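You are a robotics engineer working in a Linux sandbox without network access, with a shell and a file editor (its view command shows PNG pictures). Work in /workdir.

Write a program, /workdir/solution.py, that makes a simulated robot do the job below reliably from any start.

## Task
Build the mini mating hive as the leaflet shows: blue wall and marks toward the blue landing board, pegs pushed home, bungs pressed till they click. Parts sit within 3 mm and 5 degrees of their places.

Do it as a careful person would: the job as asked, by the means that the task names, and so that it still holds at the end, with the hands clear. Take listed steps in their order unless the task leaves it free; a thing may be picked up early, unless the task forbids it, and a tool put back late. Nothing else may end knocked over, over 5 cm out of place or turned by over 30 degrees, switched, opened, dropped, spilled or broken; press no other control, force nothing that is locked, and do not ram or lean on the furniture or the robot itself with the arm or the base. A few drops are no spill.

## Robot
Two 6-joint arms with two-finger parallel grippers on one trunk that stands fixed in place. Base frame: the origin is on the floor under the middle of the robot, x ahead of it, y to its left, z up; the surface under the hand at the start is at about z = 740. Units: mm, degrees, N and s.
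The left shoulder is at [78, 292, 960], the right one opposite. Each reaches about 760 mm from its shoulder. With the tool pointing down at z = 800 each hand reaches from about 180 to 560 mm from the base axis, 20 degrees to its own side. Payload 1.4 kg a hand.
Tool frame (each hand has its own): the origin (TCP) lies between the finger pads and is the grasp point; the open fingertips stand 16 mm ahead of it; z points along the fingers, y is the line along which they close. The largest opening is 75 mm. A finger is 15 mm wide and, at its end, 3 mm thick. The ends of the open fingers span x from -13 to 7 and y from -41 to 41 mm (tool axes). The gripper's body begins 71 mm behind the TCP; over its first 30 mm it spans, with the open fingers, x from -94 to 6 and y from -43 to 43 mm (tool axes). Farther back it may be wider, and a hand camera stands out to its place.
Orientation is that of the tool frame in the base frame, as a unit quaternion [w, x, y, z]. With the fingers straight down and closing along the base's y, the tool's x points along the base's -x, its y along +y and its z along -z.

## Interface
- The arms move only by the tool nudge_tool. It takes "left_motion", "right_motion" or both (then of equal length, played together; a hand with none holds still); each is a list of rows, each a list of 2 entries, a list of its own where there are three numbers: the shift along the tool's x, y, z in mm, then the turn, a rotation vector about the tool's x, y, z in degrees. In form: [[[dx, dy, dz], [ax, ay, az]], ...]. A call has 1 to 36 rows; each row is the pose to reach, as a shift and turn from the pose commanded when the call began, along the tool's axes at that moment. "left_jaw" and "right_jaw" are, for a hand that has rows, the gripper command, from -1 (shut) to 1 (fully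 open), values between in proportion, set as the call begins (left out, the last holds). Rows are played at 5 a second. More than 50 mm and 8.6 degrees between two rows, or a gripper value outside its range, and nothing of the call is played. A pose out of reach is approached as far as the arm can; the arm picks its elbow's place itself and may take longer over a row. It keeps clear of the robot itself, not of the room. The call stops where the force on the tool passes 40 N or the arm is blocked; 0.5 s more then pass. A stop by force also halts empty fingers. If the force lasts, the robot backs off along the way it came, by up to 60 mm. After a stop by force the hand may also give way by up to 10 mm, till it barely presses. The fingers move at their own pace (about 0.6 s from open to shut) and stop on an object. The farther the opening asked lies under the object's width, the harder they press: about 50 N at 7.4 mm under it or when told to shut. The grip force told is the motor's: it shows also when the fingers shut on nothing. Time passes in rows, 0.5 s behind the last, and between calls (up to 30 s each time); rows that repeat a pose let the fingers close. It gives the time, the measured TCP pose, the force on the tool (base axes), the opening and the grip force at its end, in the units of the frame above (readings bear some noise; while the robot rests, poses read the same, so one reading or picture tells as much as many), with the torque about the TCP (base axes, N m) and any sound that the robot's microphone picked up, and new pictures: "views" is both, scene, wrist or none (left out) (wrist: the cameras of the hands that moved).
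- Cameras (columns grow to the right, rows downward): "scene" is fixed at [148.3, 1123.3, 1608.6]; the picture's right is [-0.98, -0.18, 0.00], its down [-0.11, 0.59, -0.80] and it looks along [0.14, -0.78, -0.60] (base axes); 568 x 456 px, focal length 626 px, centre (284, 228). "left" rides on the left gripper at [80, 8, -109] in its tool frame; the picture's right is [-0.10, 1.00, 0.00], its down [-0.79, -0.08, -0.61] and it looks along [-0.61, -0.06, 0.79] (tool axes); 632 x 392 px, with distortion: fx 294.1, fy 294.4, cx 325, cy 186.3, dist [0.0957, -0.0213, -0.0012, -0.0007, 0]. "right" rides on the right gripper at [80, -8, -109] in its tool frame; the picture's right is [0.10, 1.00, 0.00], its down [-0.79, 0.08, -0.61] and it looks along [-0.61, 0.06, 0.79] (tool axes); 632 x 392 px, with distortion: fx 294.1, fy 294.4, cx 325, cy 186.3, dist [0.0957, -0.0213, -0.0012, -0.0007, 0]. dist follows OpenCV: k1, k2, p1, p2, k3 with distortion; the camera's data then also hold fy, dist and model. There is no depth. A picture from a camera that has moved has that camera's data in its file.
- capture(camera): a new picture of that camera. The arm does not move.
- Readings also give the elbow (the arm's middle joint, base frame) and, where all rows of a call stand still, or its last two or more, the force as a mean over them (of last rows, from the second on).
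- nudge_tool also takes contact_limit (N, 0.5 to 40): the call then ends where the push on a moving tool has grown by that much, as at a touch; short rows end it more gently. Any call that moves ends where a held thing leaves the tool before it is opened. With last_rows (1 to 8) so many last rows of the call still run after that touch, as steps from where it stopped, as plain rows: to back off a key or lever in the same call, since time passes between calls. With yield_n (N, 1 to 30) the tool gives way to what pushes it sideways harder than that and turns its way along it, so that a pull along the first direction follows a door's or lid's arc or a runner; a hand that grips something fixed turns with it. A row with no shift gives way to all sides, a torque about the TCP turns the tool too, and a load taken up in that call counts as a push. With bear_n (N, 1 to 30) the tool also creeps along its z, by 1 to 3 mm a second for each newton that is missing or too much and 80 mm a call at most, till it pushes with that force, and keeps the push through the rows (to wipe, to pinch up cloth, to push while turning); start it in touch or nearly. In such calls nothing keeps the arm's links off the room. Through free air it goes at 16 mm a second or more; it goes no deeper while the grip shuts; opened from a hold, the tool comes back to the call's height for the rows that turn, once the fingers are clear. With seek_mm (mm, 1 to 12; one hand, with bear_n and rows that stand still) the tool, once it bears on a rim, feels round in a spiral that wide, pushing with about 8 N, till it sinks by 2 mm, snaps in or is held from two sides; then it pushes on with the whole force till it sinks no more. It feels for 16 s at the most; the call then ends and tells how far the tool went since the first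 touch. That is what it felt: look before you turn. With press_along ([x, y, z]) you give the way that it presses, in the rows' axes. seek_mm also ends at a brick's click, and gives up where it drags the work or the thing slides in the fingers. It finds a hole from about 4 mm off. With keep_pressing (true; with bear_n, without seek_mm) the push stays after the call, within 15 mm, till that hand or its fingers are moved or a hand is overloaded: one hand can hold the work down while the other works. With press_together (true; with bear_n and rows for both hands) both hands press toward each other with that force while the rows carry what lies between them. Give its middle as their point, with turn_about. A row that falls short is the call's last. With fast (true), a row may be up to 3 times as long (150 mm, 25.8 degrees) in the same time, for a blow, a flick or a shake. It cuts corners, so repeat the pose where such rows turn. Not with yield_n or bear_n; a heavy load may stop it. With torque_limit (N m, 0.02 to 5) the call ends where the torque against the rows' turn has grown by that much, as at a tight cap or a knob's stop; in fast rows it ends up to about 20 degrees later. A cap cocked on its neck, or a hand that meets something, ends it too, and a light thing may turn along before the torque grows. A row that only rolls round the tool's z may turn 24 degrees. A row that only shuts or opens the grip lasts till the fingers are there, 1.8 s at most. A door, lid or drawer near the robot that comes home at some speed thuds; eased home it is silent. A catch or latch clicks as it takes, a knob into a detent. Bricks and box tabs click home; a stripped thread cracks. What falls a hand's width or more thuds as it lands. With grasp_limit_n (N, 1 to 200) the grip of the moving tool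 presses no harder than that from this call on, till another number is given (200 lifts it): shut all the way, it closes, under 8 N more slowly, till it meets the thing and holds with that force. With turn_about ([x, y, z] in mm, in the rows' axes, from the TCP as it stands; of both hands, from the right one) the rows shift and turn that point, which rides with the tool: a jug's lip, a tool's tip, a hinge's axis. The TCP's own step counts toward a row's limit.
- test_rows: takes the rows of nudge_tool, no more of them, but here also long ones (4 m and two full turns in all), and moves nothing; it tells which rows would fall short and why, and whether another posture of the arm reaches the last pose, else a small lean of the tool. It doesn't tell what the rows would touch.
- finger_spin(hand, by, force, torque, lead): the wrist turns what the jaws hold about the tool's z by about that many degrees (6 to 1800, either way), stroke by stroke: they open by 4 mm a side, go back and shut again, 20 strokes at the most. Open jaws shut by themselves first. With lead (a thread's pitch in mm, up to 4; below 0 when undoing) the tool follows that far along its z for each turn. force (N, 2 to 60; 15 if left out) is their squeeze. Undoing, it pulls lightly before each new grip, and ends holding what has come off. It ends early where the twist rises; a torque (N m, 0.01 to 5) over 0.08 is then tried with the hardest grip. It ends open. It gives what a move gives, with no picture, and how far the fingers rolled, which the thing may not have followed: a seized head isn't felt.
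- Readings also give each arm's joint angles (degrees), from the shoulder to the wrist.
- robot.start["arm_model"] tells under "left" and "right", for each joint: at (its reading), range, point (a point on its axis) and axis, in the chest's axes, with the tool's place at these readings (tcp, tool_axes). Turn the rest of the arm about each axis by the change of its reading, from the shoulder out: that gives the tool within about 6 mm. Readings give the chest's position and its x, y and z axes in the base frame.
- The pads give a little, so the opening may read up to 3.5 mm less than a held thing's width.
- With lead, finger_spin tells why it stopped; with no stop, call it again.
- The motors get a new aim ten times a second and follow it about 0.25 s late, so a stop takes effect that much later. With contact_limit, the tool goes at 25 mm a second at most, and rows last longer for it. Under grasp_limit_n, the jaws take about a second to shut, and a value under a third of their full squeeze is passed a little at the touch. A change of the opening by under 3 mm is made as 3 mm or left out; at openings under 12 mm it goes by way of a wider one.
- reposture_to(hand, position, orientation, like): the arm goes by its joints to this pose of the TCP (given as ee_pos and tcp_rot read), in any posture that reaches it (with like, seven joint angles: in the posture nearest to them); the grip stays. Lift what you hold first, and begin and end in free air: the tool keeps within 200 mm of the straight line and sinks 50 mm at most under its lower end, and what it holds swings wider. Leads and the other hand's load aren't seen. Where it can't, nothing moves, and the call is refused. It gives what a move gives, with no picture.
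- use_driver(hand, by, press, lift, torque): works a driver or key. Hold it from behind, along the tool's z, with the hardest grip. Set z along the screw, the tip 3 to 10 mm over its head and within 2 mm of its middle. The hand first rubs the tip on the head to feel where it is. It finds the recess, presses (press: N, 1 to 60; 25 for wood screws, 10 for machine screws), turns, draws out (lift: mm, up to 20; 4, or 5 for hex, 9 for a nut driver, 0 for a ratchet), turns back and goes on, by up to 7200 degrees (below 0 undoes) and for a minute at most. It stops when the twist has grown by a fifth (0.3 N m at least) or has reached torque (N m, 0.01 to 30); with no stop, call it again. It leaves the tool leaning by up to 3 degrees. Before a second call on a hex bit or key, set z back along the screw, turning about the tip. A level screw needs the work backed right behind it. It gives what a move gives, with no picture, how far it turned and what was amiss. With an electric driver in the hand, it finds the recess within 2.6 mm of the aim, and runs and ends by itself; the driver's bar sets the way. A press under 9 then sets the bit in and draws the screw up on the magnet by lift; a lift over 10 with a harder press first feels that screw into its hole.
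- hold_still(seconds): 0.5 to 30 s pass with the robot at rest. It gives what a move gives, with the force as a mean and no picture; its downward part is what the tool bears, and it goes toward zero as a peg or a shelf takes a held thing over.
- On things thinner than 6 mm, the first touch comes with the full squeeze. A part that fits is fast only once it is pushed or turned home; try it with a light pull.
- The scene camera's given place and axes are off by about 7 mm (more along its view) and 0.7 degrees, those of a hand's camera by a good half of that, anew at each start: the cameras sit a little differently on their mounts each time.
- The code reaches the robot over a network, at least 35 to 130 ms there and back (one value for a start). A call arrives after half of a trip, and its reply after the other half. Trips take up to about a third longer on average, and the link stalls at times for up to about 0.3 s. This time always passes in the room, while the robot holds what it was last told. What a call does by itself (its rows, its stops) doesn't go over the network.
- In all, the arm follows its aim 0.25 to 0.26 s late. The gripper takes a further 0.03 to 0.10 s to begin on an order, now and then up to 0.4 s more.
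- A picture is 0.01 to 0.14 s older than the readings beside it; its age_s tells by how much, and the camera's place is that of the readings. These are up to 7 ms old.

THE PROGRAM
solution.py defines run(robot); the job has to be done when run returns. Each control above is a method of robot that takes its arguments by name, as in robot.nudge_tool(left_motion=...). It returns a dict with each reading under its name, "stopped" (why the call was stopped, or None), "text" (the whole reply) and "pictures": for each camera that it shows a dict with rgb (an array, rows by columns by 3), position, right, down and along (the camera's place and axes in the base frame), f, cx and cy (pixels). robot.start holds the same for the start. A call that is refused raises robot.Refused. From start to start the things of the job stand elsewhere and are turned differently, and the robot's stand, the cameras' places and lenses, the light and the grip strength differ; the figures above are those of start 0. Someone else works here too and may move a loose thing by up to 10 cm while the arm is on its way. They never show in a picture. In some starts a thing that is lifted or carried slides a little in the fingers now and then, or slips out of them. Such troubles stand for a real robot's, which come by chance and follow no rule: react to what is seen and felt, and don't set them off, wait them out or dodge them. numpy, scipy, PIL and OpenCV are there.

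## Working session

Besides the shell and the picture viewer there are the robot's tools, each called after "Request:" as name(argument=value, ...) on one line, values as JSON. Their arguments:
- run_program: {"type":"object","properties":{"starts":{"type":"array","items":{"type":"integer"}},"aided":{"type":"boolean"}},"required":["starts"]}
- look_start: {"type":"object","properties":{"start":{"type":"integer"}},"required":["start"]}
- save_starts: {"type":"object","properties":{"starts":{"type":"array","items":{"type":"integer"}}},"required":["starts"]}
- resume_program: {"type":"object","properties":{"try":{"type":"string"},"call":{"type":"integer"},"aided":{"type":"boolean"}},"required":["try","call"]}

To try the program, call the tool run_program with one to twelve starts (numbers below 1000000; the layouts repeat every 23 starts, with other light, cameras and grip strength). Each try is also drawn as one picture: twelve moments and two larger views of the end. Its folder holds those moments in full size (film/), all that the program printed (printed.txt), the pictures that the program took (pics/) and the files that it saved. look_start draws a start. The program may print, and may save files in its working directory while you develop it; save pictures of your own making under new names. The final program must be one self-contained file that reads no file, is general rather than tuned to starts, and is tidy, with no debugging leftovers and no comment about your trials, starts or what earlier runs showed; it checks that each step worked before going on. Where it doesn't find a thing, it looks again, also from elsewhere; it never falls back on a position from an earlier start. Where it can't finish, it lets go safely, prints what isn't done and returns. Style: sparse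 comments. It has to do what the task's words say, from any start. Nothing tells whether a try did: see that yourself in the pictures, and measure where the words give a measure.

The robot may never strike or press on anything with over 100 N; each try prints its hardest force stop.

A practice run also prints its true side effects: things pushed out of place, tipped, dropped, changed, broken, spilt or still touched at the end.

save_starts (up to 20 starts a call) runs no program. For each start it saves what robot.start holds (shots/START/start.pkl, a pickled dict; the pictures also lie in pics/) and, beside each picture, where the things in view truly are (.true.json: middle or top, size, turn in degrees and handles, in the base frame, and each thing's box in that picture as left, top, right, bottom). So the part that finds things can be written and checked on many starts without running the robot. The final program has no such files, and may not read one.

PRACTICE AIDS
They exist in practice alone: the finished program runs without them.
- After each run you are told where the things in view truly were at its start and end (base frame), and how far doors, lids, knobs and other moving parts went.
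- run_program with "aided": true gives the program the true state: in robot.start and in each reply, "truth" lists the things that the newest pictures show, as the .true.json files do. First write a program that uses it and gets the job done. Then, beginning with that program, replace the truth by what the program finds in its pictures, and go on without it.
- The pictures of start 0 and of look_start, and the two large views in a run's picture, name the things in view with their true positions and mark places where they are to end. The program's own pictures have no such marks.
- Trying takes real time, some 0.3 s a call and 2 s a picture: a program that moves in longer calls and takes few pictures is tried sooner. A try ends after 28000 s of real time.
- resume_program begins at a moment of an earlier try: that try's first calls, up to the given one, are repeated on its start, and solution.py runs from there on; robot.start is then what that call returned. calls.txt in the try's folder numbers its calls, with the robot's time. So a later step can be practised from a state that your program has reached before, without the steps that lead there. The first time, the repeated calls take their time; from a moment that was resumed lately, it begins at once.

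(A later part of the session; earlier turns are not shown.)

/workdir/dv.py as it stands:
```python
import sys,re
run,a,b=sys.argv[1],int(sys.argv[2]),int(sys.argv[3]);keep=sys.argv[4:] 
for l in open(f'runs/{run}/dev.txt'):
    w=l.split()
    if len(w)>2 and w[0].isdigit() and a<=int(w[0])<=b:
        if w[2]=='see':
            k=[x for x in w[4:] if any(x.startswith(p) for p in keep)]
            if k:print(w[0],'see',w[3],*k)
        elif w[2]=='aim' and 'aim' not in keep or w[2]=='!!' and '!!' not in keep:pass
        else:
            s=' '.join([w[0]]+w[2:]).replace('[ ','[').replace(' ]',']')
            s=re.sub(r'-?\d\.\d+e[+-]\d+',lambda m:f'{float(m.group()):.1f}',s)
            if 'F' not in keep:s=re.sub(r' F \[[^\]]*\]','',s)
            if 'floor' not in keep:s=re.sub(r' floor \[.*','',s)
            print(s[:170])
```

Request:
run_program(starts=[12,13,14,15,16,17,18,19,20,21,22,9], aided=true)

```text
start 12: the program ran to its end; ended at 1685 s after 823 calls; force stops 0; side effects: none; picture: runs/024_start12/film.png
truly, at the start (base frame, mm): hive floor middle [508.0, 74.0, 747.0], turned -96.0 degrees; long side wall middle [577.0, 410.0, 807.0], turned -85.0 degrees; long side wall middle [610.0, 413.0, 807.0], turned -85.0 degrees; entrance wall middle [475.0, 401.0, 811.0], turned -85.0 degrees; vent wall middle [508.0, 404.0, 811.0], turned -85.0 degrees; feeder partition middle [544.0, 407.0, 800.0], turned -85.0 degrees; floor screen middle [344.0, 184.0, 750.0], turned -85.0 degrees; feeder cup middle [597.0, -323.0, 788.0], turned -56.0 degrees; feeder ladder middle [674.0, 3.0, 789.0], turned 105.0 degrees; mini frame middle [494.0, -193.0, 788.0], turned -81.0 degrees; mini frame middle [531.0, -188.0, 788.0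], turned -81.0 degrees; mini frame middle [569.0, -182.0, 788.0], turned -81.0 degrees; mini frame middle [607.0, -176.0, 788.0], turned -81.0 degrees; entrance slide middle [282.0, 126.0, 744.0], turned 144.0 degrees; vent slide middle [366.0, 117.0, 745.0], turned 73.0 degrees; inner cover middle [356.0, -240.0, 751.0], turned -90.0 degrees
truly, at the end (base frame, mm): hive floor middle [507.0, 71.0, 747.0], turned -96.0 degrees; long side wall middle [446.0, 65.0, 798.0], turned -96.0 degrees; entrance wall middle [517.0, 164.0, 816.0], turned 174.0 degrees; vent wall middle [496.0, -47.0, 817.0], turned -6.0 degrees; feeder partition middle [501.0, 4.0, 805.0], turned 174.0 degrees; inner cover middle [507.0, 58.0, 867.0], turned -96.0 degrees; hive lid middle [507.0, 58.0, 872.0], turned -96.0 degrees; locking peg middle [516.0, 159.0, 873.0], turned -96.0 degrees; locking peg middle [496.0, -42.0, 873.0], turned 84.0 degrees; bung middle [512.0, 116.0, 880.0], turned 99.0 degrees; bung middle [529.0, -19.0, 880.0], turned 5.0 degrees; wall rack middle [537.0, 411.0, 762.0], turned -81.0 degrees
seated 20 failed [] cpu 152

start 13: the program ran to its end; ended at 1740 s after 829 calls; force stops 0; side effects: none; picture: runs/024_start13/film.png
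truly, at the start (base frame, mm): hive floor middle [395.0, 30.0, 747.0], turned -90.0 degrees; long side wall middle [476.0, 306.0, 807.0], turned -90.0 degrees; long side wall middle [509.0, 306.0, 807.0], turned -90.0 degrees; entrance wall middle [373.0, 307.0, 811.0], turned -90.0 degrees; vent wall middle [406.0, 306.0, 811.0], turned -90.0 degrees; feeder partition middle [443.0, 306.0, 800.0], turned -90.0 degrees; floor screen middle [203.0, 128.0, 750.0], turned -85.0 degrees; feeder cup middle [560.0, -233.0, 788.0], turned 107.0 degrees; feeder ladder middle [660.0, -304.0, 789.0], turned -177.0 degrees; mini frame middle [375.0, -221.0, 788.0], turned -91.0 degrees; mini frame middle [413.0, -222.0, 788.0], turned -91.0 degrees; mini frame middle [451.0, -222.0, 788.0], turned -91.0 degrees; mini frame middle [489.0, -223.0, 788.0], turned -91.0 degrees; entrance slide middle [190.0, 8.0, 798.0], turned -86.0 degrees; vent slide middle [236.0, 12.0, 798.0], turned -86.0 degrees; inner cover middle [232.0, -312.0, 751.0], turned -90.0 degrees
truly, at the end (base frame, mm): hive floor middle [396.0, 31.0, 747.0], turned -90.0 degrees; long side wall middle [456.0, 18.0, 798.0], turned -90.0 degrees; long side wall middle [336.0, 18.0, 798.0], turned -90.0 degrees; entrance wall middle [396.0, 124.0, 816.0], turned -180.0 degrees; vent wall middle [396.0, -87.0, 816.0], turned 0.0 degrees; feeder partition middle [396.0, -36.0, 805.0], turned 180.0 degrees; vent slide middle [396.0, -97.0, 803.0], turned 0.0 degrees; inner cover middle [396.0, 19.0, 866.0], turned -90.0 degrees; hive lid middle [396.0, 19.0, 871.0], turned -90.0 degrees; locking peg middle [396.0, -83.0, 873.0], turned 91.0 degrees; locking peg middle [396.0, 121.0, 873.0], turned -84.0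 degrees; bung middle [426.0, -55.0, 880.0], turned -153.0 degrees; bung middle [396.0, 77.0, 879.0], turned -54.0 degrees; wall rack middle [443.0, 306.0, 762.0], turned -90.0 degrees
seated 20 failed [] cpu 185

start 14: the program ran to its end; ended at 1788 s after 877 calls; force stops 0; side effects: none; picture: runs/024_start14/film.png
truly, at the start (base frame, mm): hive floor middle [392.0, 128.0, 747.0], turned -89.0 degrees; long side wall middle [478.0, 430.0, 807.0], turned -90.0 degrees; long side wall middle [511.0, 430.0, 807.0], turned -90.0 degrees; entrance wall middle [376.0, 430.0, 811.0], turned -90.0 degrees; vent wall middle [409.0, 430.0, 811.0], turned -90.0 degrees; feeder partition middle [445.0, 430.0, 800.0], turned -90.0 degrees; floor screen middle [232.0, 207.0, 750.0], turned 91.0 degrees; feeder cup middle [438.0, -244.0, 788.0], turned 179.0 degrees; feeder ladder middle [627.0, -141.0, 789.0], turned 91.0 degrees; mini frame middle [374.0, -105.0, 788.0], turned -97.0 degrees; mini frame middle [412.0, -110.0, 788.0], turned -97.0 degrees; mini frame middle [449.0, -114.0, 788.0], turned -97.0 degrees; mini frame middle [487.0, -119.0, 788.0], turned -97.0 degrees; entrance slide middle [190.0, 106.0, 798.0], turned -92.0 degrees; vent slide middle [556.0, 256.0, 744.0], turned -133.0 degrees; inner cover middle [262.0, -224.0, 751.0], turned -89.0 degrees
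truly, at the end (base frame, mm): hive floor middle [393.0, 130.0, 747.0], turned -89.0 degrees; long side wall middle [454.0, 119.0, 798.0], turned -89.0 degrees; long side wall middle [334.0, 117.0, 798.0], turned -89.0 degrees; entrance wall middle [392.0, 224.0, 816.0], turned -179.0 degrees; vent wall middle [396.0, 12.0, 817.0], turned 1.0 degrees; feeder partition middle [394.0, 63.0, 805.0], turned 1.0 degrees; vent slide middle [396.0, 2.0, 803.0], turned 1.0 degrees; inner cover middle [394.0, 119.0, 867.0], turned -89.0 degrees; hive lid middle [394.0, 119.0, 872.0], turned -89.0 degrees; locking peg middle [392.0, 220.0, 873.0], turned -89.0 degrees; locking peg middle [396.0, 17.0, 873.0], turned 91.0 degrees; bung middle [393.0, 177.0, 880.0], turned -48.0 degrees; bung middle [426.0, 45.0, 880.0], turned -61.0 degrees; wall rack middle [445.0, 430.0, 762.0], turned -90.0 degrees
seated 20 failed [] cpu 160

start 15: the program ran to its end; ended at 1788 s after 878 calls; force stops 0; side effects: none; picture: runs/024_start15/film.png
truly, at the start (base frame, mm): hive floor middle [495.0, 130.0, 747.0], turned -90.0 degrees; long side wall middle [611.0, 448.0, 807.0], turned -78.0 degrees; long side wall middle [643.0, 455.0, 807.0], turned -78.0 degrees; entrance wall middle [511.0, 426.0, 811.0], turned -78.0 degrees; vent wall middle [543.0, 433.0, 811.0], turned -78.0 degrees; feeder partition middle [578.0, 441.0, 800.0], turned -78.0 degrees; floor screen middle [340.0, 241.0, 750.0], turned -76.0 degrees; feeder cup middle [611.0, -237.0, 788.0], turned 123.0 degrees; feeder ladder middle [514.0, -317.0, 789.0], turned -85.0 degrees; mini frame middle [527.0, -95.0, 788.0], turned -85.0 degrees; mini frame middle [565.0, -91.0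, 788.0], turned -85.0 degrees; mini frame middle [603.0, -88.0, 788.0], turned -85.0 degrees; mini frame middle [641.0, -85.0, 788.0], turned -85.0 degrees; entrance slide middle [352.0, -52.0, 744.0], turned 99.0 degrees; vent slide middle [287.0, 182.0, 752.0], turned -133.0 degrees; inner cover middle [355.0, -260.0, 751.0], turned 90.0 degrees
truly, at the end (base frame, mm): hive floor middle [497.0, 131.0, 747.0], turned -90.0 degrees; long side wall middle [557.0, 118.0, 798.0], turned -90.0 degrees; long side wall middle [437.0, 118.0, 798.0], turned -90.0 degrees; entrance wall middle [497.0, 224.0, 817.0], turned -180.0 degrees; vent wall middle [497.0, 12.0, 817.0], turned 0.0 degrees; feeder partition middle [497.0, 63.0, 805.0], turned 0.0 degrees; feeder ladder middle [622.0, -323.0, 789.0], turned 9.0 degrees; mini frame middle [498.0, 193.0, 817.0], turned 0.0 degrees; vent slide middle [497.0, 2.0, 803.0], turned 0.0 degrees; inner cover middle [498.0, 117.0, 867.0], turned -90.0 degrees; hive lid middle [497.0, 117.0, 872.0], turned -90.0 degrees; locking peg middle [498.0, 16.0, 873.0], turned 90.0 degrees; locking peg middle [497.0, 219.0, 873.0], turned -90.0 degrees; bung middle [528.0, 43.0, 880.0], turned 167.0 degrees; bung middle [498.0, 175.0, 880.0], turned 123.0 degrees
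seated 19 failed ['ladder'] cpu 186

start 16: the program ran to its end; ended at 1678 s after 812 calls; force stops 0; side effects: none; picture: runs/024_start16/film.png
truly, at the start (base frame, mm): hive floor middle [445.0, 131.0, 747.0], turned -90.0 degrees; long side wall middle [566.0, 433.0, 807.0], turned -93.0 degrees; long side wall middle [599.0, 431.0, 807.0], turned -93.0 degrees; entrance wall middle [463.0, 439.0, 811.0], turned -93.0 degrees; vent wall middle [496.0, 437.0, 811.0], turned -93.0 degrees; feeder partition middle [533.0, 435.0, 800.0], turned -93.0 degrees; floor screen middle [290.0, 238.0, 750.0], turned -100.0 degrees; feeder cup middle [505.0, -331.0, 788.0], turned 40.0 degrees; feeder ladder middle [722.0, -217.0, 789.0], turned -116.0 degrees; mini frame middle [458.0, -134.0, 788.0], turned -92.0 degrees; mini frame middle [496.0, -135.0, 788.0], turned -92.0 degrees; mini frame middle [534.0, -136.0, 788.0], turned -92.0 degrees; mini frame middle [572.0, -137.0, 788.0], turned -92.0 degrees; entrance slide middle [223.0, 134.0, 744.0], turned -1.0 degrees; vent slide middle [308.0, 199.0, 753.0], turned -39.0 degrees; inner cover middle [300.0, -178.0, 751.0], turned -82.0 degrees
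truly, at the end (base frame, mm): hive floor middle [445.0, 133.0, 747.0], turned -90.0 degrees; long side wall middle [505.0, 121.0, 798.0], turned -90.0 degrees; entrance wall middle [445.0, 226.0, 816.0], turned -180.0 degrees; vent wall middle [446.0, 15.0, 817.0], turned 0.0 degrees; entrance slide middle [444.0, 236.0, 803.0], turned -180.0 degrees; inner cover middle [446.0, 120.0, 867.0], turned -90.0 degrees; hive lid middle [446.0, 120.0, 872.0], turned -90.0 degrees; locking peg middle [446.0, 19.0, 873.0], turned 91.0 degrees; locking peg middle [445.0, 222.0, 873.0], turned -90.0 degrees; bung middle [476.0, 46.0, 880.0], turned 166.0 degrees; bung middle [446.0, 178.0, 880.0], turned 95.0 degrees; wall rack middle [523.0, 406.0, 762.0], turned -73.0 degrees
seated 20 failed [] cpu 174

start 17: the program ran to its end; ended at 2001 s after 1021 calls; force stops 0; side effects: none; picture: runs/024_start17/film.png
truly, at the start (base frame, mm): hive floor middle [495.0, 30.0, 747.0], turned -90.0 degrees; long side wall middle [590.0, 325.0, 807.0], turned -115.0 degrees; long side wall middle [620.0, 311.0, 807.0], turned -115.0 degrees; entrance wall middle [497.0, 369.0, 811.0], turned -115.0 degrees; vent wall middle [527.0, 355.0, 811.0], turned -115.0 degrees; feeder partition middle [560.0, 339.0, 800.0], turned -115.0 degrees; floor screen middle [320.0, 124.0, 750.0], turned -90.0 degrees; feeder cup middle [677.0, -270.0, 788.0], turned 144.0 degrees; feeder ladder middle [505.0, -349.0, 789.0], turned -151.0 degrees; mini frame middle [483.0, -223.0, 788.0], turned -90.0 degrees; mini frame middle [521.0, -223.0, 788.0], turned -90.0 degrees; mini frame middle [559.0, -223.0, 788.0], turned -90.0 degrees; mini frame middle [597.0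, -223.0, 788.0], turned -90.0 degrees; entrance slide middle [302.0, 21.0, 798.0], turned -84.0 degrees; vent slide middle [651.0, -92.0, 744.0], turned -145.0 degrees; inner cover middle [362.0, -269.0, 751.0], turned -83.0 degrees
truly, at the end (base frame, mm): hive floor middle [492.0, 27.0, 747.0], turned -90.0 degrees; long side wall middle [553.0, 15.0, 798.0], turned -90.0 degrees; long side wall middle [432.0, 13.0, 798.0], turned -90.0 degrees; entrance wall middle [492.0, 120.0, 816.0], turned -179.0 degrees; vent wall middle [493.0, -92.0, 817.0], turned 1.0 degrees; feeder partition middle [493.0, -40.0, 805.0], turned -179.0 degrees; vent slide middle [494.0, -102.0, 803.0], turned 1.0 degrees; inner cover middle [493.0, 14.0, 867.0], turned -90.0 degrees; hive lid middle [492.0, 14.0, 872.0], turned -89.0 degrees; locking peg middle [492.0, 115.0, 873.0], turned -89.0 degrees; locking peg middle [494.0, -88.0, 873.0], turned 92.0 degrees; bung middle [493.0, 72.0, 880.0], turned 80.0 degrees; bung middle [464.0, 560.0, 753.0], turned -106.0 degrees; wall rack middle [545.0, 321.0, 762.0], turned -125.0 degrees; small parts rack middle [336.0, -34.0, 765.0], turned -84.0 degrees; frame rack middle [539.0, -222.0, 757.0], turned -93.0 degrees
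Cap()
seated 19 failed [] cpu 199

start 18: the program ran to its end; ended at 1503 s after 737 calls; force stops 0; side effects: none; picture: runs/024_start18/film.png
truly, at the start (base frame, mm): hive floor middle [384.0, 36.0, 747.0], turned -88.0 degrees; long side wall middle [511.0, 321.0, 807.0], turned -74.0 degrees; long side wall middle [542.0, 330.0, 807.0], turned -74.0 degrees; entrance wall middle [412.0, 292.0, 811.0], turned -74.0 degrees; vent wall middle [444.0, 301.0, 811.0], turned -74.0 degrees; feeder partition middle [479.0, 311.0, 800.0], turned -74.0 degrees; floor screen middle [207.0, 119.0, 750.0], turned -87.0 degrees; feeder cup middle [552.0, -382.0, 788.0], turned -47.0 degrees; feeder ladder middle [461.0, -389.0, 789.0], turned -102.0 degrees; mini frame middle [437.0, -219.0, 788.0], turned -110.0 degrees; mini frame middle [473.0, -232.0, 788.0], turned -110.0 degrees; mini frame middle [509.0, -245.0, 788.0], turned -110.0 degrees; mini frame middle [545.0, -258.0, 788.0], turned -110.0 degrees; entrance slide middle [519.0, 107.0, 744.0], turned 94.0 degrees; vent slide middle [238.0, 10.0, 798.0], turned -88.0 degrees; inner cover middle [234.0, -278.0, 751.0], turned -89.0 degrees
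truly, at the end (base frame, mm): hive floor middle [384.0, 37.0, 747.0], turned -88.0 degrees; long side wall middle [444.0, 26.0, 798.0], turned -88.0 degrees; entrance wall middle [381.0, 130.0, 816.0], turned -178.0 degrees; vent wall middle [388.0, -81.0, 816.0], turned 2.0 degrees; entrance slide middle [380.0, 140.0, 803.0], turned -178.0 degrees; inner cover middle [385.0, 25.0, 867.0], turned -88.0 degrees; hive lid middle [385.0, 24.0, 872.0], turned -88.0 degrees; locking peg middle [388.0, -77.0, 873.0], turned 92.0 degrees; bung middle [418.0, -48.0, 880.0], turned 67.0 degrees
seated 20 failed [] cpu 163

start 19: the program ran to its end; ended at 2002 s after 924 calls; force stops 0; side effects: none; picture: runs/024_start19/film.png
truly, at the start (base frame, mm): hive floor middle [378.0, 191.0, 747.0], turned -89.0 degrees; long side wall middle [492.0, 515.0, 807.0], turned -99.0 degrees; long side wall middle [524.0, 510.0, 807.0], turned -99.0 degrees; entrance wall middle [390.0, 531.0, 811.0], turned -99.0 degrees; vent wall middle [423.0, 526.0, 811.0], turned -99.0 degrees; feeder partition middle [459.0, 520.0, 800.0], turned -99.0 degrees; floor screen middle [209.0, 297.0, 750.0], turned -103.0 degrees; feeder cup middle [680.0, -154.0, 788.0], turned 168.0 degrees; feeder ladder middle [541.0, -219.0, 789.0], turned -106.0 degrees; mini frame middle [403.0, -58.0, 788.0], turned -90.0 degrees; mini frame middle [441.0, -58.0, 788.0], turned -90.0 degrees; mini frame middle [479.0, -58.0, 788.0], turned -90.0 degrees; mini frame middle [517.0, -58.0, 788.0], turned -90.0 degrees; entrance slide middle [512.0, 289.0, 744.0], turned 21.0 degrees; vent slide middle [247.0, 168.0, 798.0], turned -90.0 degrees; inner cover middle [265.0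, -146.0, 751.0], turned -102.0 degrees
truly, at the end (base frame, mm): hive floor middle [380.0, 193.0, 747.0], turned -90.0 degrees; long side wall middle [440.0, 180.0, 798.0], turned -90.0 degrees; long side wall middle [320.0, 180.0, 798.0], turned -90.0 degrees; entrance wall middle [380.0, 286.0, 816.0], turned -180.0 degrees; vent wall middle [380.0, 75.0, 816.0], turned 0.0 degrees; feeder partition middle [380.0, 126.0, 805.0], turned -180.0 degrees; feeder cup middle [401.0, -324.0, 781.0], turned -90.0 degrees; vent slide middle [380.0, 65.0, 803.0], turned 0.0 degrees; inner cover middle [380.0, 181.0, 866.0], turned -90.0 degrees; hive lid middle [380.0, 181.0, 871.0], turned -90.0 degrees; locking peg middle [380.0, 282.0, 873.0], turned -90.0 degrees; locking peg middle [380.0, 79.0, 873.0], turned 90.0 degrees; bung middle [380.0, 239.0, 880.0], turned -172.0 degrees; bung middle [410.0, 107.0, 880.0], turned 30.0 degrees; frame rack middle [460.0, -58.0, 757.0], turned -90.0 degrees; wall rack middle [459.0, 520.0, 762.0], turned -99.0 degrees
Cap()
seated 19 failed ['cup'] cpu 246

start 20: the program ran to its end; ended at 2005 s after 906 calls; force stops 0; side effects: mn back is still touched; mn peg is still touched; picture: runs/024_start20/film.png
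truly, at the start (base frame, mm): hive floor middle [396.0, 139.0, 747.0], turned -90.0 degrees; long side wall middle [496.0, 436.0, 807.0], turned -70.0 degrees; long side wall middle [527.0, 448.0, 807.0], turned -70.0 degrees; entrance wall middle [400.0, 402.0, 811.0], turned -70.0 degrees; vent wall middle [431.0, 413.0, 811.0], turned -70.0 degrees; feeder partition middle [465.0, 425.0, 800.0], turned -70.0 degrees; floor screen middle [215.0, 250.0, 750.0], turned -85.0 degrees; feeder cup middle [671.0, -204.0, 788.0], turned -20.0 degrees; feeder ladder middle [530.0, -251.0, 789.0], turned 90.0 degrees; mini frame middle [437.0, -115.0, 788.0], turned -80.0 degrees; mini frame middle [475.0, -109.0, 788.0], turned -80.0 degrees; mini frame middle [512.0, -102.0, 788.0], turned -80.0 degrees; mini frame middle [549.0, -95.0, 788.0], turned -80.0 degrees; entrance slide middle [253.0, -29.0, 751.0], turned 154.0 degrees; vent slide middle [523.0, 56.0, 744.0], turned -1.0 degrees; inner cover middle [272.0, -212.0, 751.0], turned 95.0 degrees
truly, at the end (base frame, mm): hive floor middle [396.0, 139.0, 747.0], turned -90.0 degrees; long side wall middle [457.0, 126.0, 798.0], turned -90.0 degrees; long side wall middle [337.0, 126.0, 798.0], turned -90.0 degrees; entrance wall middle [397.0, 232.0, 817.0], turned 180.0 degrees; vent wall middle [396.0, 20.0, 817.0], turned 0.0 degrees; feeder partition middle [396.0, 72.0, 805.0], turned 0.0 degrees; mini frame middle [398.0, 201.0, 816.0], turned 0.0 degrees; vent slide middle [396.0, 10.0, 803.0], turned 0.0 degrees; inner cover middle [397.0, 126.0, 867.0], turned -91.0 degrees; hive lid middle [397.0, 126.0, 872.0], turned -90.0 degrees; locking peg middle [398.0, 227.0, 873.0], turned -90.0 degrees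; locking peg middle [397.0, 25.0, 873.0], turned 90.0 degrees; bung middle [336.0, -417.0, 753.0], turned 75.0 degrees; bung middle [545.0, 180.0, 753.0], turned -51.0 degrees; small parts rack middle [244.0, 55.0, 765.0], turned -92.0 degrees; frame rack middle [493.0, -105.0, 757.0], turned -80.0 degrees
Cap()
seated 16 failed ['screen'] cpu 222

start 21: the program ran to its end; ended at 1442 s after 706 calls; force stops 0; side effects: none; picture: runs/024_start21/film.png
truly, at the start (base frame, mm): hive floor middle [462.0, 163.0, 747.0], turned -91.0 degrees; long side wall middle [529.0, 497.0, 807.0], turned -92.0 degrees; long side wall middle [562.0, 496.0, 807.0], turned -92.0 degrees; entrance wall middle [426.0, 501.0, 811.0], turned -92.0 degrees; vent wall middle [459.0, 500.0, 811.0], turned -92.0 degrees; feeder partition middle [496.0, 498.0, 800.0], turned -92.0 degrees; floor screen middle [292.0, 272.0, 750.0], turned -79.0 degrees; feeder cup middle [498.0, -224.0, 788.0], turned -6.0 degrees; feeder ladder middle [399.0, -333.0, 789.0], turned -19.0 degrees; mini frame middle [453.0, -89.0, 788.0], turned -83.0 degrees; mini frame middle [491.0, -84.0, 788.0], turned -83.0 degrees; mini frame middle [528.0, -79.0, 788.0], turned -83.0 degrees; mini frame middle [566.0, -75.0, 788.0], turned -83.0 degrees; entrance slide middle [265.0, 174.0, 798.0], turned -93.0 degrees; vent slide middle [311.0, 171.0, 798.0], turned -93.0 degrees; inner cover middle [341.0, -139.0, 751.0], turned -91.0 degrees
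truly, at the end (base frame, mm): hive floor middle [461.0, 163.0, 747.0], turned -91.0 degrees; long side wall middle [401.0, 151.0, 798.0], turned -91.0 degrees; entrance wall middle [462.0, 256.0, 816.0], turned 179.0 degrees; vent wall middle [460.0, 45.0, 816.0], turned -1.0 degrees; feeder partition middle [460.0, 96.0, 805.0], turned 179.0 degrees; mini frame middle [462.0, 225.0, 816.0], turned -1.0 degrees; inner cover middle [461.0, 150.0, 867.0], turned -91.0 degrees; hive lid middle [461.0, 150.0, 872.0], turned -91.0 degrees; locking peg middle [463.0, 253.0, 873.0], turned -90.0 degrees; locking peg middle [460.0, 49.0, 873.0], turned 89.0 degrees; bung middle [490.0, 76.0, 880.0], turned 7.0 degrees; bung middle [461.0, 208.0, 880.0], turned 64.0 degrees; wall rack middle [496.0, 498.0, 762.0], turned -92.0 degrees
seated 20 failed [] cpu 123

start 22: the program ran to its end; ended at 2001 s after 1025 calls; force stops 0; side effects: mn lid is still touched; picture: runs/024_start22/film.png
truly, at the start (base frame, mm): hive floor middle [396.0, 37.0, 747.0], turned -88.0 degrees; long side wall middle [484.0, 333.0, 807.0], turned -88.0 degrees; long side wall middle [517.0, 334.0, 807.0], turned -88.0 degrees; entrance wall middle [381.0, 330.0, 811.0], turned -88.0 degrees; vent wall middle [414.0, 331.0, 811.0], turned -88.0 degrees; feeder partition middle [451.0, 332.0, 800.0], turned -88.0 degrees; floor screen middle [217.0, 157.0, 750.0], turned -89.0 degrees; feeder cup middle [396.0, -356.0, 788.0], turned 175.0 degrees; feeder ladder middle [622.0, -269.0, 789.0], turned -107.0 degrees; mini frame middle [399.0, -215.0, 788.0], turned -78.0 degrees; mini frame middle [437.0, -207.0, 788.0], turned -78.0 degrees; mini frame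 middle [474.0, -200.0, 788.0], turned -78.0 degrees; mini frame middle [511.0, -192.0, 788.0], turned -78.0 degrees; entrance slide middle [201.0, 36.0, 776.0], turned 17.0 degrees; vent slide middle [247.0, 18.0, 798.0], turned -90.0 degrees; inner cover middle [247.0, -288.0, 751.0], turned -96.0 degrees
truly, at the end (base frame, mm): hive floor middle [396.0, 38.0, 747.0], turned -88.0 degrees; long side wall middle [457.0, 27.0, 798.0], turned -88.0 degrees; long side wall middle [337.0, 24.0, 798.0], turned -88.0 degrees; entrance wall middle [393.0, 132.0, 816.0], turned -178.0 degrees; vent wall middle [399.0, -80.0, 816.0], turned 2.0 degrees; feeder partition middle [398.0, -29.0, 805.0], turned -178.0 degrees; floor screen middle [397.0, 50.0, 760.0], turned -89.0 degrees; mini frame middle [395.0, 101.0, 816.0], turned -179.0 degrees; mini frame middle [396.0, 67.0, 816.0], turned 2.0 degrees; mini frame middle [396.0, 33.0, 816.0], turned 2.0 degrees; mini frame middle [397.0, -1.0, 816.0], turned 1.0 degrees; inner cover middle [397.0, 25.0, 866.0], turned -88.0 degrees; hive lid middle [399.0, 49.0, 892.0], turned -88.0 degrees; locking peg middle [426.0, 569.0, 750.0], turned 59.0 degrees; bung middle [283.0, 583.0, 753.0], turned -108.0 degrees; bung middle [263.0, -504.0, 753.0], turned -90.0 degrees
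Cap()
seated 15 failed [] cpu 225

start 9: the program ran to its end; ended at 1755 s after 810 calls; force stops 0; side effects: none; picture: runs/024_start9/film.png
truly, at the start (base frame, mm): hive floor middle [395.0, 48.0, 747.0], turned -91.0 degrees; long side wall middle [470.0, 333.0, 807.0], turned -88.0 degrees; long side wall middle [503.0, 334.0, 807.0], turned -88.0 degrees; entrance wall middle [368.0, 328.0, 811.0], turned -88.0 degrees; vent wall middle [400.0, 330.0, 811.0], turned -88.0 degrees; feeder partition middle [437.0, 331.0, 800.0], turned -88.0 degrees; floor screen middle [229.0, 127.0, 750.0], turned -68.0 degrees; feeder cup middle [577.0, -341.0, 788.0], turned -160.0 degrees; feeder ladder middle [377.0, -468.0, 789.0], turned -151.0 degrees; mini frame middle [425.0, -208.0, 788.0], turned -83.0 degrees; mini frame middle [463.0, -203.0, 788.0], turned -83.0 degrees; mini frame middle [501.0, -199.0, 788.0], turned -83.0 degrees; mini frame middle [538.0, -194.0, 788.0], turned -83.0 degrees; entrance slide middle [314.0, 22.0, 757.0], turned 90.0 degrees; vent slide middle [545.0, 180.0, 744.0], turned -23.0 degrees; inner cover middle [259.0, -263.0, 751.0], turned -93.0 degrees
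truly, at the end (base frame, mm): hive floor middle [396.0, 50.0, 747.0], turned -92.0 degrees; long side wall middle [336.0, 40.0, 798.0], turned -92.0 degrees; entrance wall middle [399.0, 144.0, 816.0], turned 178.0 degrees; vent wall middle [393.0, -68.0, 816.0], turned -2.0 degrees; mini frame middle [398.0, 112.0, 816.0], turned 178.0 degrees; inner cover middle [396.0, 38.0, 866.0], turned -92.0 degrees; hive lid middle [396.0, 38.0, 871.0], turned -92.0 degrees; locking peg middle [393.0, -64.0, 873.0], turned 88.0 degrees; locking peg middle [399.0, 139.0, 873.0], turned -92.0 degrees; bung middle [398.0, 96.0, 880.0], turned -71.0 degrees; bung middle [424.0, -37.0, 880.0], turned -112.0 degrees; wall rack middle [437.0, 331.0, 762.0], turned -88.0 degrees
seated 20 failed [] cpu 183
```

```bash
cd /workdir; cp -r src src_bak11; python3 sm.py 024
```

```text
024_start12 1677s ASIDE whi42:R28/0,0>passx2>lay ASIDE yel78:R22/0,0>lay scr97:L1/0,0+ lon132:L13/-8,0>pass+ lon166:L6/-14,0+ blu209:L1/0,0+x2 gre233:L5/-8,0+x2 par260:L2/0,0+x2 cup290:R3/0,0+x2- lad324:R13/32,0>pass+x2 px2 T365(mis) find dev3.5/0.6 lad376:L4/0,0+x2 px2 dev2.0/0.6 fra408:R9/0,0>pass+x2 fra442:R6/0,0+x2 fra468:R6/8,0+x2 fra497:R7/8,0+x2 yel523:R8/0,0>pass+ whi553:R12/0,0>pass+ cov584:L2/0,0+ lid612:L1/0,0- px2 peg649:R12/0,0>pass !stopped T666( is now the measured one)+ pinch19.7 peg702:R4/0,0+ pinch19.7 bun741:L2/0,0>lay bun757:L2/0,0-+ px3 !None p bun796:R2/0,0+ px3 !None p
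024_start13 1729s ASIDE peg42:L28/0,0>lay T57(mis) find ASIDE peg65:L9/0,0>lay !stopped T76( is now the measured one) find ASIDE bun86:R9/0,0>lay scr102:L6/14,0 !Nonex3 T117(mis) find scr127:L7/14,0 !None+ lon165:L1/0,0+ lon196:L1/0,0+ blu223:L1/0,0+x2 gre248:L1/0,0+x2 par272:L1/0,0+x2 cup296:R3/0,0+x3 find lad333:R2/0,0+x2 dev2.1/1.0 fra362:R2/0,0+x2 fra387:R1/0,0+x2 fra413:R1/0,0+x2 fra439:R1/0,0+x2 yel464:L3/0,0+ whi485:R3/0,0+ cov508:L2/0,0 !Nonex14 T540(mis) find !None cov551:R2/0,0+ px2 lid588:L1/0,0+ peg617:L2/0,0+ dev0.9/2.1 pinch20.0 peg656:L10/0,0>lay peg676:R2/0,0+ pinch19.7 bun717:L2/0,0 T729(se is out of reach) bun729:L2/0,0 T761(mis) find bun769:L4/0,0+ px4 !None p bun800:R1/0,0+ px3 !None p
024_start14 1779s ASIDE bun42:R10/0,0>lay ASIDE whi57:L27/-8,0>pass>lay scr95:L1/0,0+ lon128:L1/0,0- lon166:L1/0,0+ blu192:L1/0,0+x2 gre229:L1/0,0+x2 par252:L1/0,0+x2 cup281:R2/0,0+-+-x2 dev1.9/1.5 lad349:R8/14,0+x2 px2 dev2.7/0.9 lad382:L3/0,0 T385(mis) findx2 dev1.9/1.9 fra401:L2/0,0+x2 fra427:L2/0,0+x2 fra455:R2/0,0+- fra487:R2/0,0+x2 yel516:L3/0,0+ whi537:R7/0,0>pass+ cov570:L2/0,0 T573(mis) find cov582:L2/0,0 !Nonex7 T602(mis) find cov612:L4/0,0 !Nonex8 T637(mis) find cov646:R4/0,0- p lid678:L1/0,0+ peg705:L9/0,0>lay peg722:L1/0,0+ pinch20.0 peg762:R9/0,0>lay peg777:L2/0,0+ pinch19.4 bun815:L2/0,0+ px4 !None p bun849:R2/0,0+ px3 !None p
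024_start15 1779s ASIDE whi42:R23/0,0>lay scr59:L1/0,0+ lon89:L11/-26,0+ lon120:L9/26,0 T122(mis) find lon130:L8/-20,0+ blu163:L5/8,0 T165(mis) find blu173:L10/0,0>pass+x2 gre214:L1/0,0+- par245:L2/0,0+x2 cup272:R11/0,0>lay cup288:L3/0,0+x2- dev1.7/1.8 lad322:R4/0,0+x2 px2 T348(ladder is stuck)+x2 px2 T363(ladder is stuck)-+ px2 T385(ladder is stuck)+x2 px2 T408(ladder is stuck)+x2 px2 T425(ladder is stuck)+x2 px2 T444(ladder is stuck) **FAIL>lay T445(ee way for the right arm)>lay fra455:L6/-8,0+x2 p fra484:R10/14,0+- fra515:R8/8,0 T517(mis) find fra525:R4/0,0+x2 fra552:R9/20,0+x2 yel581:R9/0,0>pass+ whi613:L9/0,0>pass+ cov645:R10/0,0>lay cov660:L2/0,0- lid689:L1/0,0-x2 peg742:L2/0,0+ pinch19.8 peg777:R2/0,0+ pinch19.5 bun816:L1/0,0+ px3 !None p bun842:L2/0,0+ px3 !None p
024_start16 1669s ASIDE peg42:L11/0,0>lay ASIDE bun59:R10/0,0>lay ASIDE whi75:R13/0,0>lay scr92:L1/0,0+ lon121:L6/14,0>passx2+ lon180:L6/-14,0+ blu210:L1/0,0+x2 gre234:L6/-8,0+x2 par260:L1/0,0 T262(mis) find par270:L1/0,0+x2 cup292:R3/0,0+-x2 lad334:R9/14,0+x2 px2 T363(mis) findx2 dev3.0/0.7 lad380:L3/0,0+x2 fra404:R9/0,0>pass+x2 fra441:R5/0,0+x2 fra466:R3/0,0+x2 fra494:R5/0,0+x2 yel521:R11/0,0>pass+ whi554:R2/0,0+ cov575:L2/0,0- lid604:L1/0,0+ peg628:L2/0,0+ pinch19.6 peg665:R2/0,0-x4 T725(peg does not go in)+ pinch19.6 bun754:L2/0,0+ px3 !None p bun782:L2/0,0+ px3 !None p
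024_start17 2001s ASIDE bun42:L30/0,0>lay ASIDE bun58:L9/0,0>lay ASIDE whi75:R34/20,0>pass>lay T107(mis) find scr116:L1/0,0-x2+ lon196:R15/8,0>pass+ lon240:L9/-14,0 T242(mis) find lon250:R5/0,0+ blu286:L1/0,0+x2 gre310:L9/0,0>pass+x2 par348:L2/0,0+x2 find cup380:R7/0,0+x2-x6 T530(cup does not go in)>lay cup539:R2/0,0+x3 lad574:R2/0,0+x2 dev6.8/8.5 lad614:R5/0,0+x2 fra640:R3/0,0+x2 fra675:R2/0,0+x2 fra706:R2/0,0+x2 fra745:R5/8,0+x2 yel776:L2/0,0+ whi798:L10/0,0>lay whi814:R2/0,0+ cov835:L2/0,0- px2 lid867:L1/0,0+ peg891:R9/0,0>pass+ pinch19.7 peg948:R2/0,0+ pinch19.4 bun987:L2/0,0+ px3 !None p bun1014:L3/0,0
024_start18 1494s ASIDE peg42:L10/0,0>lay ASIDE bun58:R9/0,0>lay ASIDE yel74:L14/0,0>lay scr94:L5/8,0 T111(mis) find+ lon141:L1/0,0+ lon173:L1/0,0+ blu203:L1/0,0+x2 gre227:L1/0,0+x2 par252:L1/0,0+x2 cup283:R3/0,0+x2-x2 lad337:R2/0,0+x2 fra362:R2/0,0+x2 fra397:R2/0,0+x2 fra423:R1/0,0+x2 fra447:R2/0,0 T449(se is out of reach) fra449:R3/0,0+x2 yel475:R5/0,0+ whi497:R4/0,0+ cov517:L2/0,0+ lid543:L1/0,0- peg573:L2/0,0+ pinch19.9 peg617:L9/0,0>lay peg633:L2/0,0+ pinch19.9 find bun681:L2/0,0+ px3 !None p bun710:R1/0,0+ px3 !None p
024_start19 2002s ASIDE peg42:L28/0,0>lay ASIDE bun59:L10/0,0>lay ASIDE bun75:L10/0,0>lay scr92:L1/0,0+ lon122:L1/0,0+ dev1.7/0.4 lon148:L2/0,0+ blu176:L1/0,0+x2 gre202:L10/0,0>pass+x2 par240:L1/0,0+x2 cup266:R10/20,0+-x3 !stopped T341( is now the measured one) find T386(cup was not found) find T434(cup was not found) find cup443:R8/0,0>pass T467(mis)>pass T487(mis)>pass T510(mis) **FAIL>lay lad519:R2/0,0+x2 fra543:L2/0,0+x2 fra568:L1/0,0+x2 fra596:L2/0,0+x2 fra628:L2/0,0+x2 yel655:L18/0,0>passx2+ whi702:R4/0,0+ cov723:L2/0,0- lid754:L0/0,0- peg786:L8/8,0+ pinch19.6 peg822:R2/0,0-+ pinch19.6 bun874:L1/0,0+ px3 !None p bun898:L1/0,0+ px3 !None p
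024_start20 2005s ASIDE bun42:R10/0,0>lay ASIDE bun62:L9/0,0>lay scr77:L4/8,0 T79(mis) find scr88:L8/20,0 !stopped T96( is now the measured one) find T108(screen cannot be grasped) find scr117:L12/20,0 !Nonex3 T134(mis) find scr144:L13/20,0 !Nonex3 T159(mis) find scr169:L13/20,0 !Nonex2 !stopped T180( is now the measured one) **FAIL>lay T182(mis) findx2 T243(screen was not found) find T295(screen was not found) find lon305:L1/0,0+ lon334:L1/0,0+ blu365:L1/0,0+x2 gre390:L1/0,0+x2 par415:L1/0,0+- cup441:R8/14,0 T464(mis) find cup473:R10/14,0+x2-+ lad514:R2/0,0+x2 px2 fra544:L3/0,0>passx2+x2 fra600:L2/0,0+x2 fra625:R2/0,0+x2 fra657:R2/0,0+x2 yel686:R11/0,0>pass+ whi718:L13/0,0>pass+ cov750:R3/0,0+ px2 lid802:L1/0,0+ peg832:L5/0,0+ pinch19.8 peg872:R2/0,0+
024_start21 1432s ASIDE bun42:L9/0,0>lay ASIDE bun58:R22/0,0>lay scr73:L1/0,0+ lon104:L1/0,0+ lon134:L1/0,0+ blu169:L1/0,0+x2 gre193:L9/0,0>pass+x2 par228:L1/0,0+x2 cup251:R8/0,0>pass+x3 lad293:R2/0,0+x2 px2 dev2.0/0.6 fra324:L3/0,0+x2 fra352:L3/0,0+x2 fra378:L3/0,0+x2 fra415:R7/8,0+x2 yel443:L3/0,0+ whi465:L4/0,0+ cov486:L2/0,0- lid519:L0/0,0- peg550:L7/-14,0+ pinch19.4 peg589:R9/0,0>lay peg605:L2/0,0+ pinch19.4 bun643:L1/0,0+ px3 !None p bun668:R9/0,0>pass+ px3 !None p
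024_start22 2001s ASIDE peg42:L10/0,0>lay ASIDE bun58:R17/-20,0>lay ASIDE bun76:L9/0,0>lay scr91:L4/8,0+ lon124:L1/0,0- lon165:L1/0,0+ blu191:L1/0,0+x2 gre217:L1/0,0+x2 par246:L1/0,0+x2 cup270:R2/0,0+x2- lad306:R7/8,0+x2 px2 dev2.0/0.5 fra339:R2/0,0+x2 fra369:R2/0,0+- fra394:R1/0,0+x2 fra416:R1/0,0+x2 yel445:R23/0,0>pass T457(ee way for the right arm)>passx2+ whi497:R3/0,0+ cov521:L2/0,0+ p lid556:L0/0,0-x6 T671(lid does not go in)-x6 T767(lid does not go in)-x6 T873(lid does not go in)-x6 T969(lid does not go in)-x3
024_start9 1746s ASIDE peg42:L9/0,0>lay ASIDE bun57:L8/0,0>lay ASIDE bun74:R22/0,0>lay ASIDE whi89:L25/0,0>pass>lay ASIDE yel116:R13/0,0>lay scr133:L1/0,0-+ lon185:L1/0,0+ lon219:L1/0,0+ blu252:L1/0,0+x2 gre277:L1/0,0+x2 par303:L1/0,0+x2 cup332:R2/0,0+x2- lad379:R2/0,0+x2 T404(mis) find fra413:R2/0,0+x2 fra438:R2/0,0+x2 fra462:R1/0,0+x2 fra487:R1/0,0+x2 yel511:R4/0,0+ whi532:R10/0,0>pass+ cov563:R2/0,0-x3 lid631:L1/0,0- peg663:L2/0,0+ pinch19.8 peg708:L2/0,0+ pinch19.6 bun744:R9/0,0>pass+ px3 !None p bun780:L2/0,0+ px3 !None p
```

```bash
cd /workdir; python3 dv.py 024_start13 102 122 | cut -c1-260; python3 dv.py 024_start14 570 604 pick at '!!' TROUBLE surprise search moved | cut -c1-260 | head -30
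```

```text
102 CHECKPOINT 0 cpu 85 rss 295
102 pick screen left seat 6.0 lean 14,0 w 7.6 [7. 0. 28. 180. 0. 0.]
107 surprise 1364 [1.6 5.3 2.9 -8.3 1.5] [1 1 1 1 0 1]
107 at grasp [0.5 0.1 -32.8 -0. -0.2 -0.1] 33.82191162855011
111 surprise 1316 [0.9 5. 3. -8.3 -0.6 0.7] [1 1 1 1 1 1]
111 at grasp [-0.5 -1.4 -31.9 -0.3 0.3 -0.2] 33.82191162855011
115 surprise 1220 [1.4 4.6 2.9 -8.3 1.7] [1 1 1 1 0 1]
115 at grasp [1. -1.3 -30.1 0.5 0.2 0.2] 33.82191162855011
117 TROUBLE Mislaid('the screen is not where it was thought to be')
117 find screen
570 deviation [0.4 0.5] [0.3 0.2 0.3 0.4 0.2 -0.3] 0.0
570 DONE white slide
570 CHECKPOINT 14 cpu 135 rss 293
570 pick cover left seat 1.9 lean 0,0 w 28.0 [-65. 0. 25. 0. 165. 0.]
573 TROUBLE Mislaid('the cover is not where it was thought to be')
573 find cover
582 search cover 0.9 True [226. -312. 741.] [-0. 0. -90.]
582 moved by [91.5 0.4]
582 pick cover left seat 2.2 lean 0,0 w 28.0 [-65. 0. 25. 0. 150. 0.]
584 !! None ["left hand out of reach, approached as far as the arm can: row 31 (row 31: the arm would meet the robot's body; short by 9.0 mm and 1.0 degrees)"]
587 !! None ["left hand out of reach, approached as far as the arm can: row 7 (row 7: the arm would meet the robot's body; short by 5.0 mm and 0.0 degrees)"]
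590 !! None ["left hand out of reach, approached as far as the arm can: row 1 (row 1: the arm would meet the robot's body; short by 10.0 mm and 1.0 degrees)"]
592 !! None ["left hand out of reach, approached as far as the arm can: row 3 (row 3: the arm would meet the robot's body; short by 4.0 mm and 0.0 degrees)"]
592 surprise 732 [0.7 5.9 -5.6 0.1] [1 1 1 0 1 0]
592 at grasp [-0. 2.4 -28.7 -0.3 -0.3 -0.6] 37.5
594 !! None ["left hand out of reach, approached as far as the arm can: row 1 (row 1: the arm would meet the robot's body; short by 22.0 mm and 2.0 degrees)"]
597 !! None ["left hand out of reach, approached as far as the arm can: row 1 (row 1: the arm would meet the robot's body; short by 11.0 mm and 2.0 degrees)"]
597 surprise 728 [0.7 5.9 -5.3] [1 1 1 0 0 0]
597 at grasp [-1. 2.8 -29.1 -0.6 -0.3 -0.8] 37.5
601 !! None ["left hand out of reach, approached as far as the arm can: row 1 (row 1: the arm would meet the robot's body; short by 22.0 mm and 2.0 degrees)"]
601 surprise 1256 [0.4 6.8 -5.7 -1.2 0.7] [1 1 1 1 0 1]
601 at grasp [-1.9 -1.5 -34.7 0.1 -0.1 0.3] 37.5
602 TROUBLE Mislaid('the cover is not where it was thought to be')
602 find cover
```

```bash
cd /workdir; python3 dv.py 024_start15 322 350 | grep -v -E "aim|in hand" | cut -c1-200
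```

```text
322 deviation [1.7 1.8] [1.2 0. 1.6 -0.4 -0.8 -1.6] 0.0
322 DONE cup
322 CHECKPOINT 7 cpu 119 rss 286
322 pick ladder right seat 3.5 lean 0,0 w 4.0 [-30. 0. 105. 0. 135. -0.]
327 at grasp [0.6 0.1 1.8 -0.1 -0.3 -0.2] 26.0
328 at grasp [-1.7 1.2 -1.5 -0.3 -0.1 -0.] 26.0
329 at grasp [2.4 -1.7 1.7 0.4 0.2 -0.3] 26.0
330 width 3.0 4.0 53.5
332 move ladder right seat 0.9
334 q right [47. 37. 60. 49. 122. 36.]
338 line 130.0 [-1.9 -1. 129.8] [-0.3 -0. 0.1]
340 line 131.1 [-0.3 0.4 130.8] [0.4 0.1 0.1]
341 ENTER ladder 126 try 0 ok 120.3 [-0.2 -0.1 120.2] [-0.1 0.2 0.1]
343 line 98.5 [0.1 -0.6 98.4] [-0.3 -0.1 -0.]
344 ENTER ladder 95 try 0 ok 89.9 [-0.5 -0.2 89.8] [-0.1 0. -0.]
345 lowered 6.8 [-1.4 4.3 5.9] [1.2 0.4 -0.6]
346 lowered 6.6 [-1.9 5.7 5.6] [1.4 0.4 -0.1]
347 pressed 4 6.4 [-2.2 6. 5.4] [1.4 0.4 -0.1]
348 pressed 8 4.7 [-2.6 4.8 3.9] [1.2 0.4 0.1]
348 TROUBLE Trouble('the ladder is stuck')
350 move ladder right seat 0.8
```

```bash
cd /workdir; for r in runs/02[34]_*; do echo -n "${r#runs/}: "; awk '/pick ladder/{f=1} /DONE ladder|FAIL ladder/{f=0} f' $r/dev.txt | grep -E "lowered|pressed|deviation" | head -6 | sed -E 's/^ *[0-9]+ +[0-9]+ +//; s/ F \[.*//; s/\[ +/[/g; s/ +/ /g' | awk '{ if($1=="deviation") printf "| %s ", $0; else if($1=="lowered") printf "L%s ", $2; else printf "P%s:%s ", $2,$3}' | cut -c1-150; echo; done; for r in runs/02[34]_*; do grep "deviation" $r/dev.txt | head -0; done; grep -h -B1 "DONE cup" runs/024*/dev.txt | grep devia | cut -c1-90
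```

```text
023_start0: L2.2 L2.1 P4:2.1 P8:1.4 | deviation [0.9 0.8] [1. -0.6 0.5 1. -0. -179.6] 0.0 

023_start1: L2.3 L2.5 P4:2.4 P8:1.3 | deviation [1.5 0.3] [1. 0.6 0.2 -0.1 0.3 0. ] 0.0 

023_start10: L2.3 L2.3 P4:2.2 P8:1.9 | deviation [4. 6.5] [-1. -1.3 1.1 3.8 1.7 -174.1] 0.0 | deviation [1. 0.3] [-0.000e+00 -7.000e-01 7.000e-01 -1.000e-01 0.000e

023_start11: 
023_start2: 
023_start3: L2.3 L2.0 P4:2.0 P8:1.1 | deviation [2.3 0.1] [2.2 -0.8 0.4 0. -0. 0.1] 0.0 

023_start4: L3.1 L2.7 P4:2.7 P8:1.9 | deviation [1.1 0.4] [2.000e-01 8.000e-01 1.000e-01 -0.000e+00 -6.000e-01 -1.798e+02] 0.0 

023_start5: L2.6 L2.3 P4:2.3 P8:1.8 | deviation [2.3 0.2] [1.2 1.8 1. 0.1 -0.1 0.1] 0.0 

023_start6: L2.6 L2.4 P4:2.4 P8:1.3 | deviation [2.3 0.7] [1. 1.4 0.3 -0.5 0.4 0.1] 0.0 

023_start7: L3.5 L3.6 P4:3.0 P8:2.3 | deviation [2. 0.6] [0.9 1. 0.9 -0.8 -0.4 -179.9] 0.0 

023_start8: L1.8 L1.6 P4:1.4 | deviation [3. 2.4] [-1.8 1.1 2.7 -0.2 2.4 0.1] 0.0 L2.3 L2.2 

023_start9: 
024_start12: L2.0 L2.0 P4:1.5 P8:0.3 | deviation [3.5 0.6] [2.6 -1.4 0. 0.9 -0.5 179.8] 0.0 L2.2 

024_start13: L1.3 L1.2 | deviation [2.1 1. ] [0.9 0.9 0.2 1.5 0.5 179.9] 0.0 

024_start14: L1.6 L1.8 P4:1.7 P8:0.8 | deviation [2.7 0.9] [-2.7 0.8 -0. -0.3 0.3 -0.9] 0.0 | deviation [1.9 1.9] [0.3 1.4 -0.6 -0.1 -1.6 -0.9] 0.0 

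024_start15: L6.8 L6.6 P4:6.4 P8:4.7 L6.5 L6.3 

024_start16: L1.7 L1.7 P4:1.9 P8:0.8 | deviation [3. 0.7] [1.8 2.9 0.5 0.6 -0. 0.2] 0.0 L0.4 

024_start17: L1.1 L1.1 | deviation [6.8 8.5] [1.000e-01 5.000e-01 -7.000e-01 1.130e+01 2.700e+00 1.757e+02] 0.0 L1.3 L0.8 | deviation [1.5 0.6] [0.8 -0.6 0.3 0.7 -

024_start18: L1.3 L1.1 | deviation [1.4 0.4] [0.9 0.5 -0.2 -0.1 0.4 -0. ] 0.0 

024_start19: L-1.8 | deviation [0.4 0.2] [-0.1 0.4 -0.1 0.2 -0.1 0.1] 0.0 

024_start20: L2.0 L1.7 P4:1.6 P8:1.1 | deviation [0.5 0.7] [1.000e-01 -3.000e-01 -2.000e-01 8.000e-01 2.000e-01 -1.796e+02] 0.0 

024_start21: L2.4 L2.5 P4:2.3 P8:1.5 | deviation [2. 0.6] [0.8 1.2 0.2 -0.4 0.4 -0. ] 0.0 

024_start22: L1.7 L2.2 P4:2.4 P8:2.1 | deviation [2. 0.5] [0.2 1.5 0.2 -0.2 -0.7 -179.8] 0.0 

024_start9: L0.8 | deviation [0.7 0.9] [-1. 0.4 -0.5 0.3 0.7 -0.4] 0.0 

 324   674  deviation [0.6 0.4] [ 3.000e-01 -1.000e-01 -4.000e-01  4.000e-01 -0.000e+00  1
 325   722  deviation [0.7 0.2] [ 0.4  0.1 -0.4 -0.   0.2  0. ] 0.0
 349   708  deviation [1.9 1.5] [ 0.2 -0.2  1.7 -0.4 -1.2  0.8] 0.0
 322   693  deviation [1.7 1.8] [ 1.2  0.   1.6 -0.4 -0.8 -1.6] 0.0
 334   716  deviation [0.4 0.2] [ 1.000e-01  1.000e-01 -3.000e-01  1.000e-01  3.000e-01  1
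 574  1164  deviation [0.6 0.2] [ 4.000e-01 -3.000e-01 -2.000e-01  1.000e-01  3.000e-01 -1
 337   686  deviation [0.7 0.3] [ 3.000e-01  2.000e-01 -5.000e-01  1.000e-01  1.000e-01  1
 514  1208  deviation [0.7 0.3] [ 0.3 -0.3 -0.2  0.2  0.1 -0.2] 0.0
 293   616  deviation [1.1 0.3] [ 0.7  0.4 -0.6 -0.1  0.   0.3] 0.0
 306   650  deviation [0.4 0.7] [-0.1 -0.3 -0.3 -0.5  0.1 -0.5] 0.0
 379   832  deviation [0.7 0.8] [  0.3  -0.   -0.7  -0.3  -0.3 179.2] 0.0
```

```bash
cd /workdir; cat pv.py | head -30; grep -h "meet the robot" runs/02[34]*/dev.txt | wc -l; grep -c "meet the robot" runs/02[34]*/dev.txt | grep -v ":0"
```

```text
# pv.py RUN call:cam[:x0,y0,x1,y1] ... -> v/a.png
exec(open('dev2.py').read())
run=sys.argv[1];L={o['n']:o for o in log2(run)};ims=[]
for a in sys.argv[2:]:
    w=a.split(':');n=int(w[0]);cam={'l':'left','r':'right','s':'scene'}[w[1]]
    while cam not in L[n]['pictures']:n-=1
    im=pic(run,L[n],cam);im=im['rgb'] if isinstance(im,dict) else im;im=im[:,:,::-1]
    if len(w)>2:x0,y0,x1,y1=map(int,w[2].split(','));im=im[y0:y1,x0:x1]
    s=min(760/im.shape[1],480/im.shape[0]);im=cv2.resize(im,None,fx=s,fy=s,interpolation=cv2.INTER_CUBIC);cv2.putText(im,f'{n}{w[1]}',(5,20),0,.7,(0,255,255),2)
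    ims.append(np.pad(im,((0,480-im.shape[0]),(0,760-im.shape[1]),(0,0))))
if len(ims)>1 and len(ims)%2:ims.append(ims[0]*0)
cv2.imwrite('v/a.png',ims[0] if len(ims)==1 else np.vstack([np.hstack(ims[r:r+2]) for r in range(0,len(ims),2)]))
48
runs/023_start4/dev.txt:3
runs/023_start5/dev.txt:3
runs/024_start13/dev.txt:19
runs/024_start14/dev.txt:15
runs/024_start20/dev.txt:8
```

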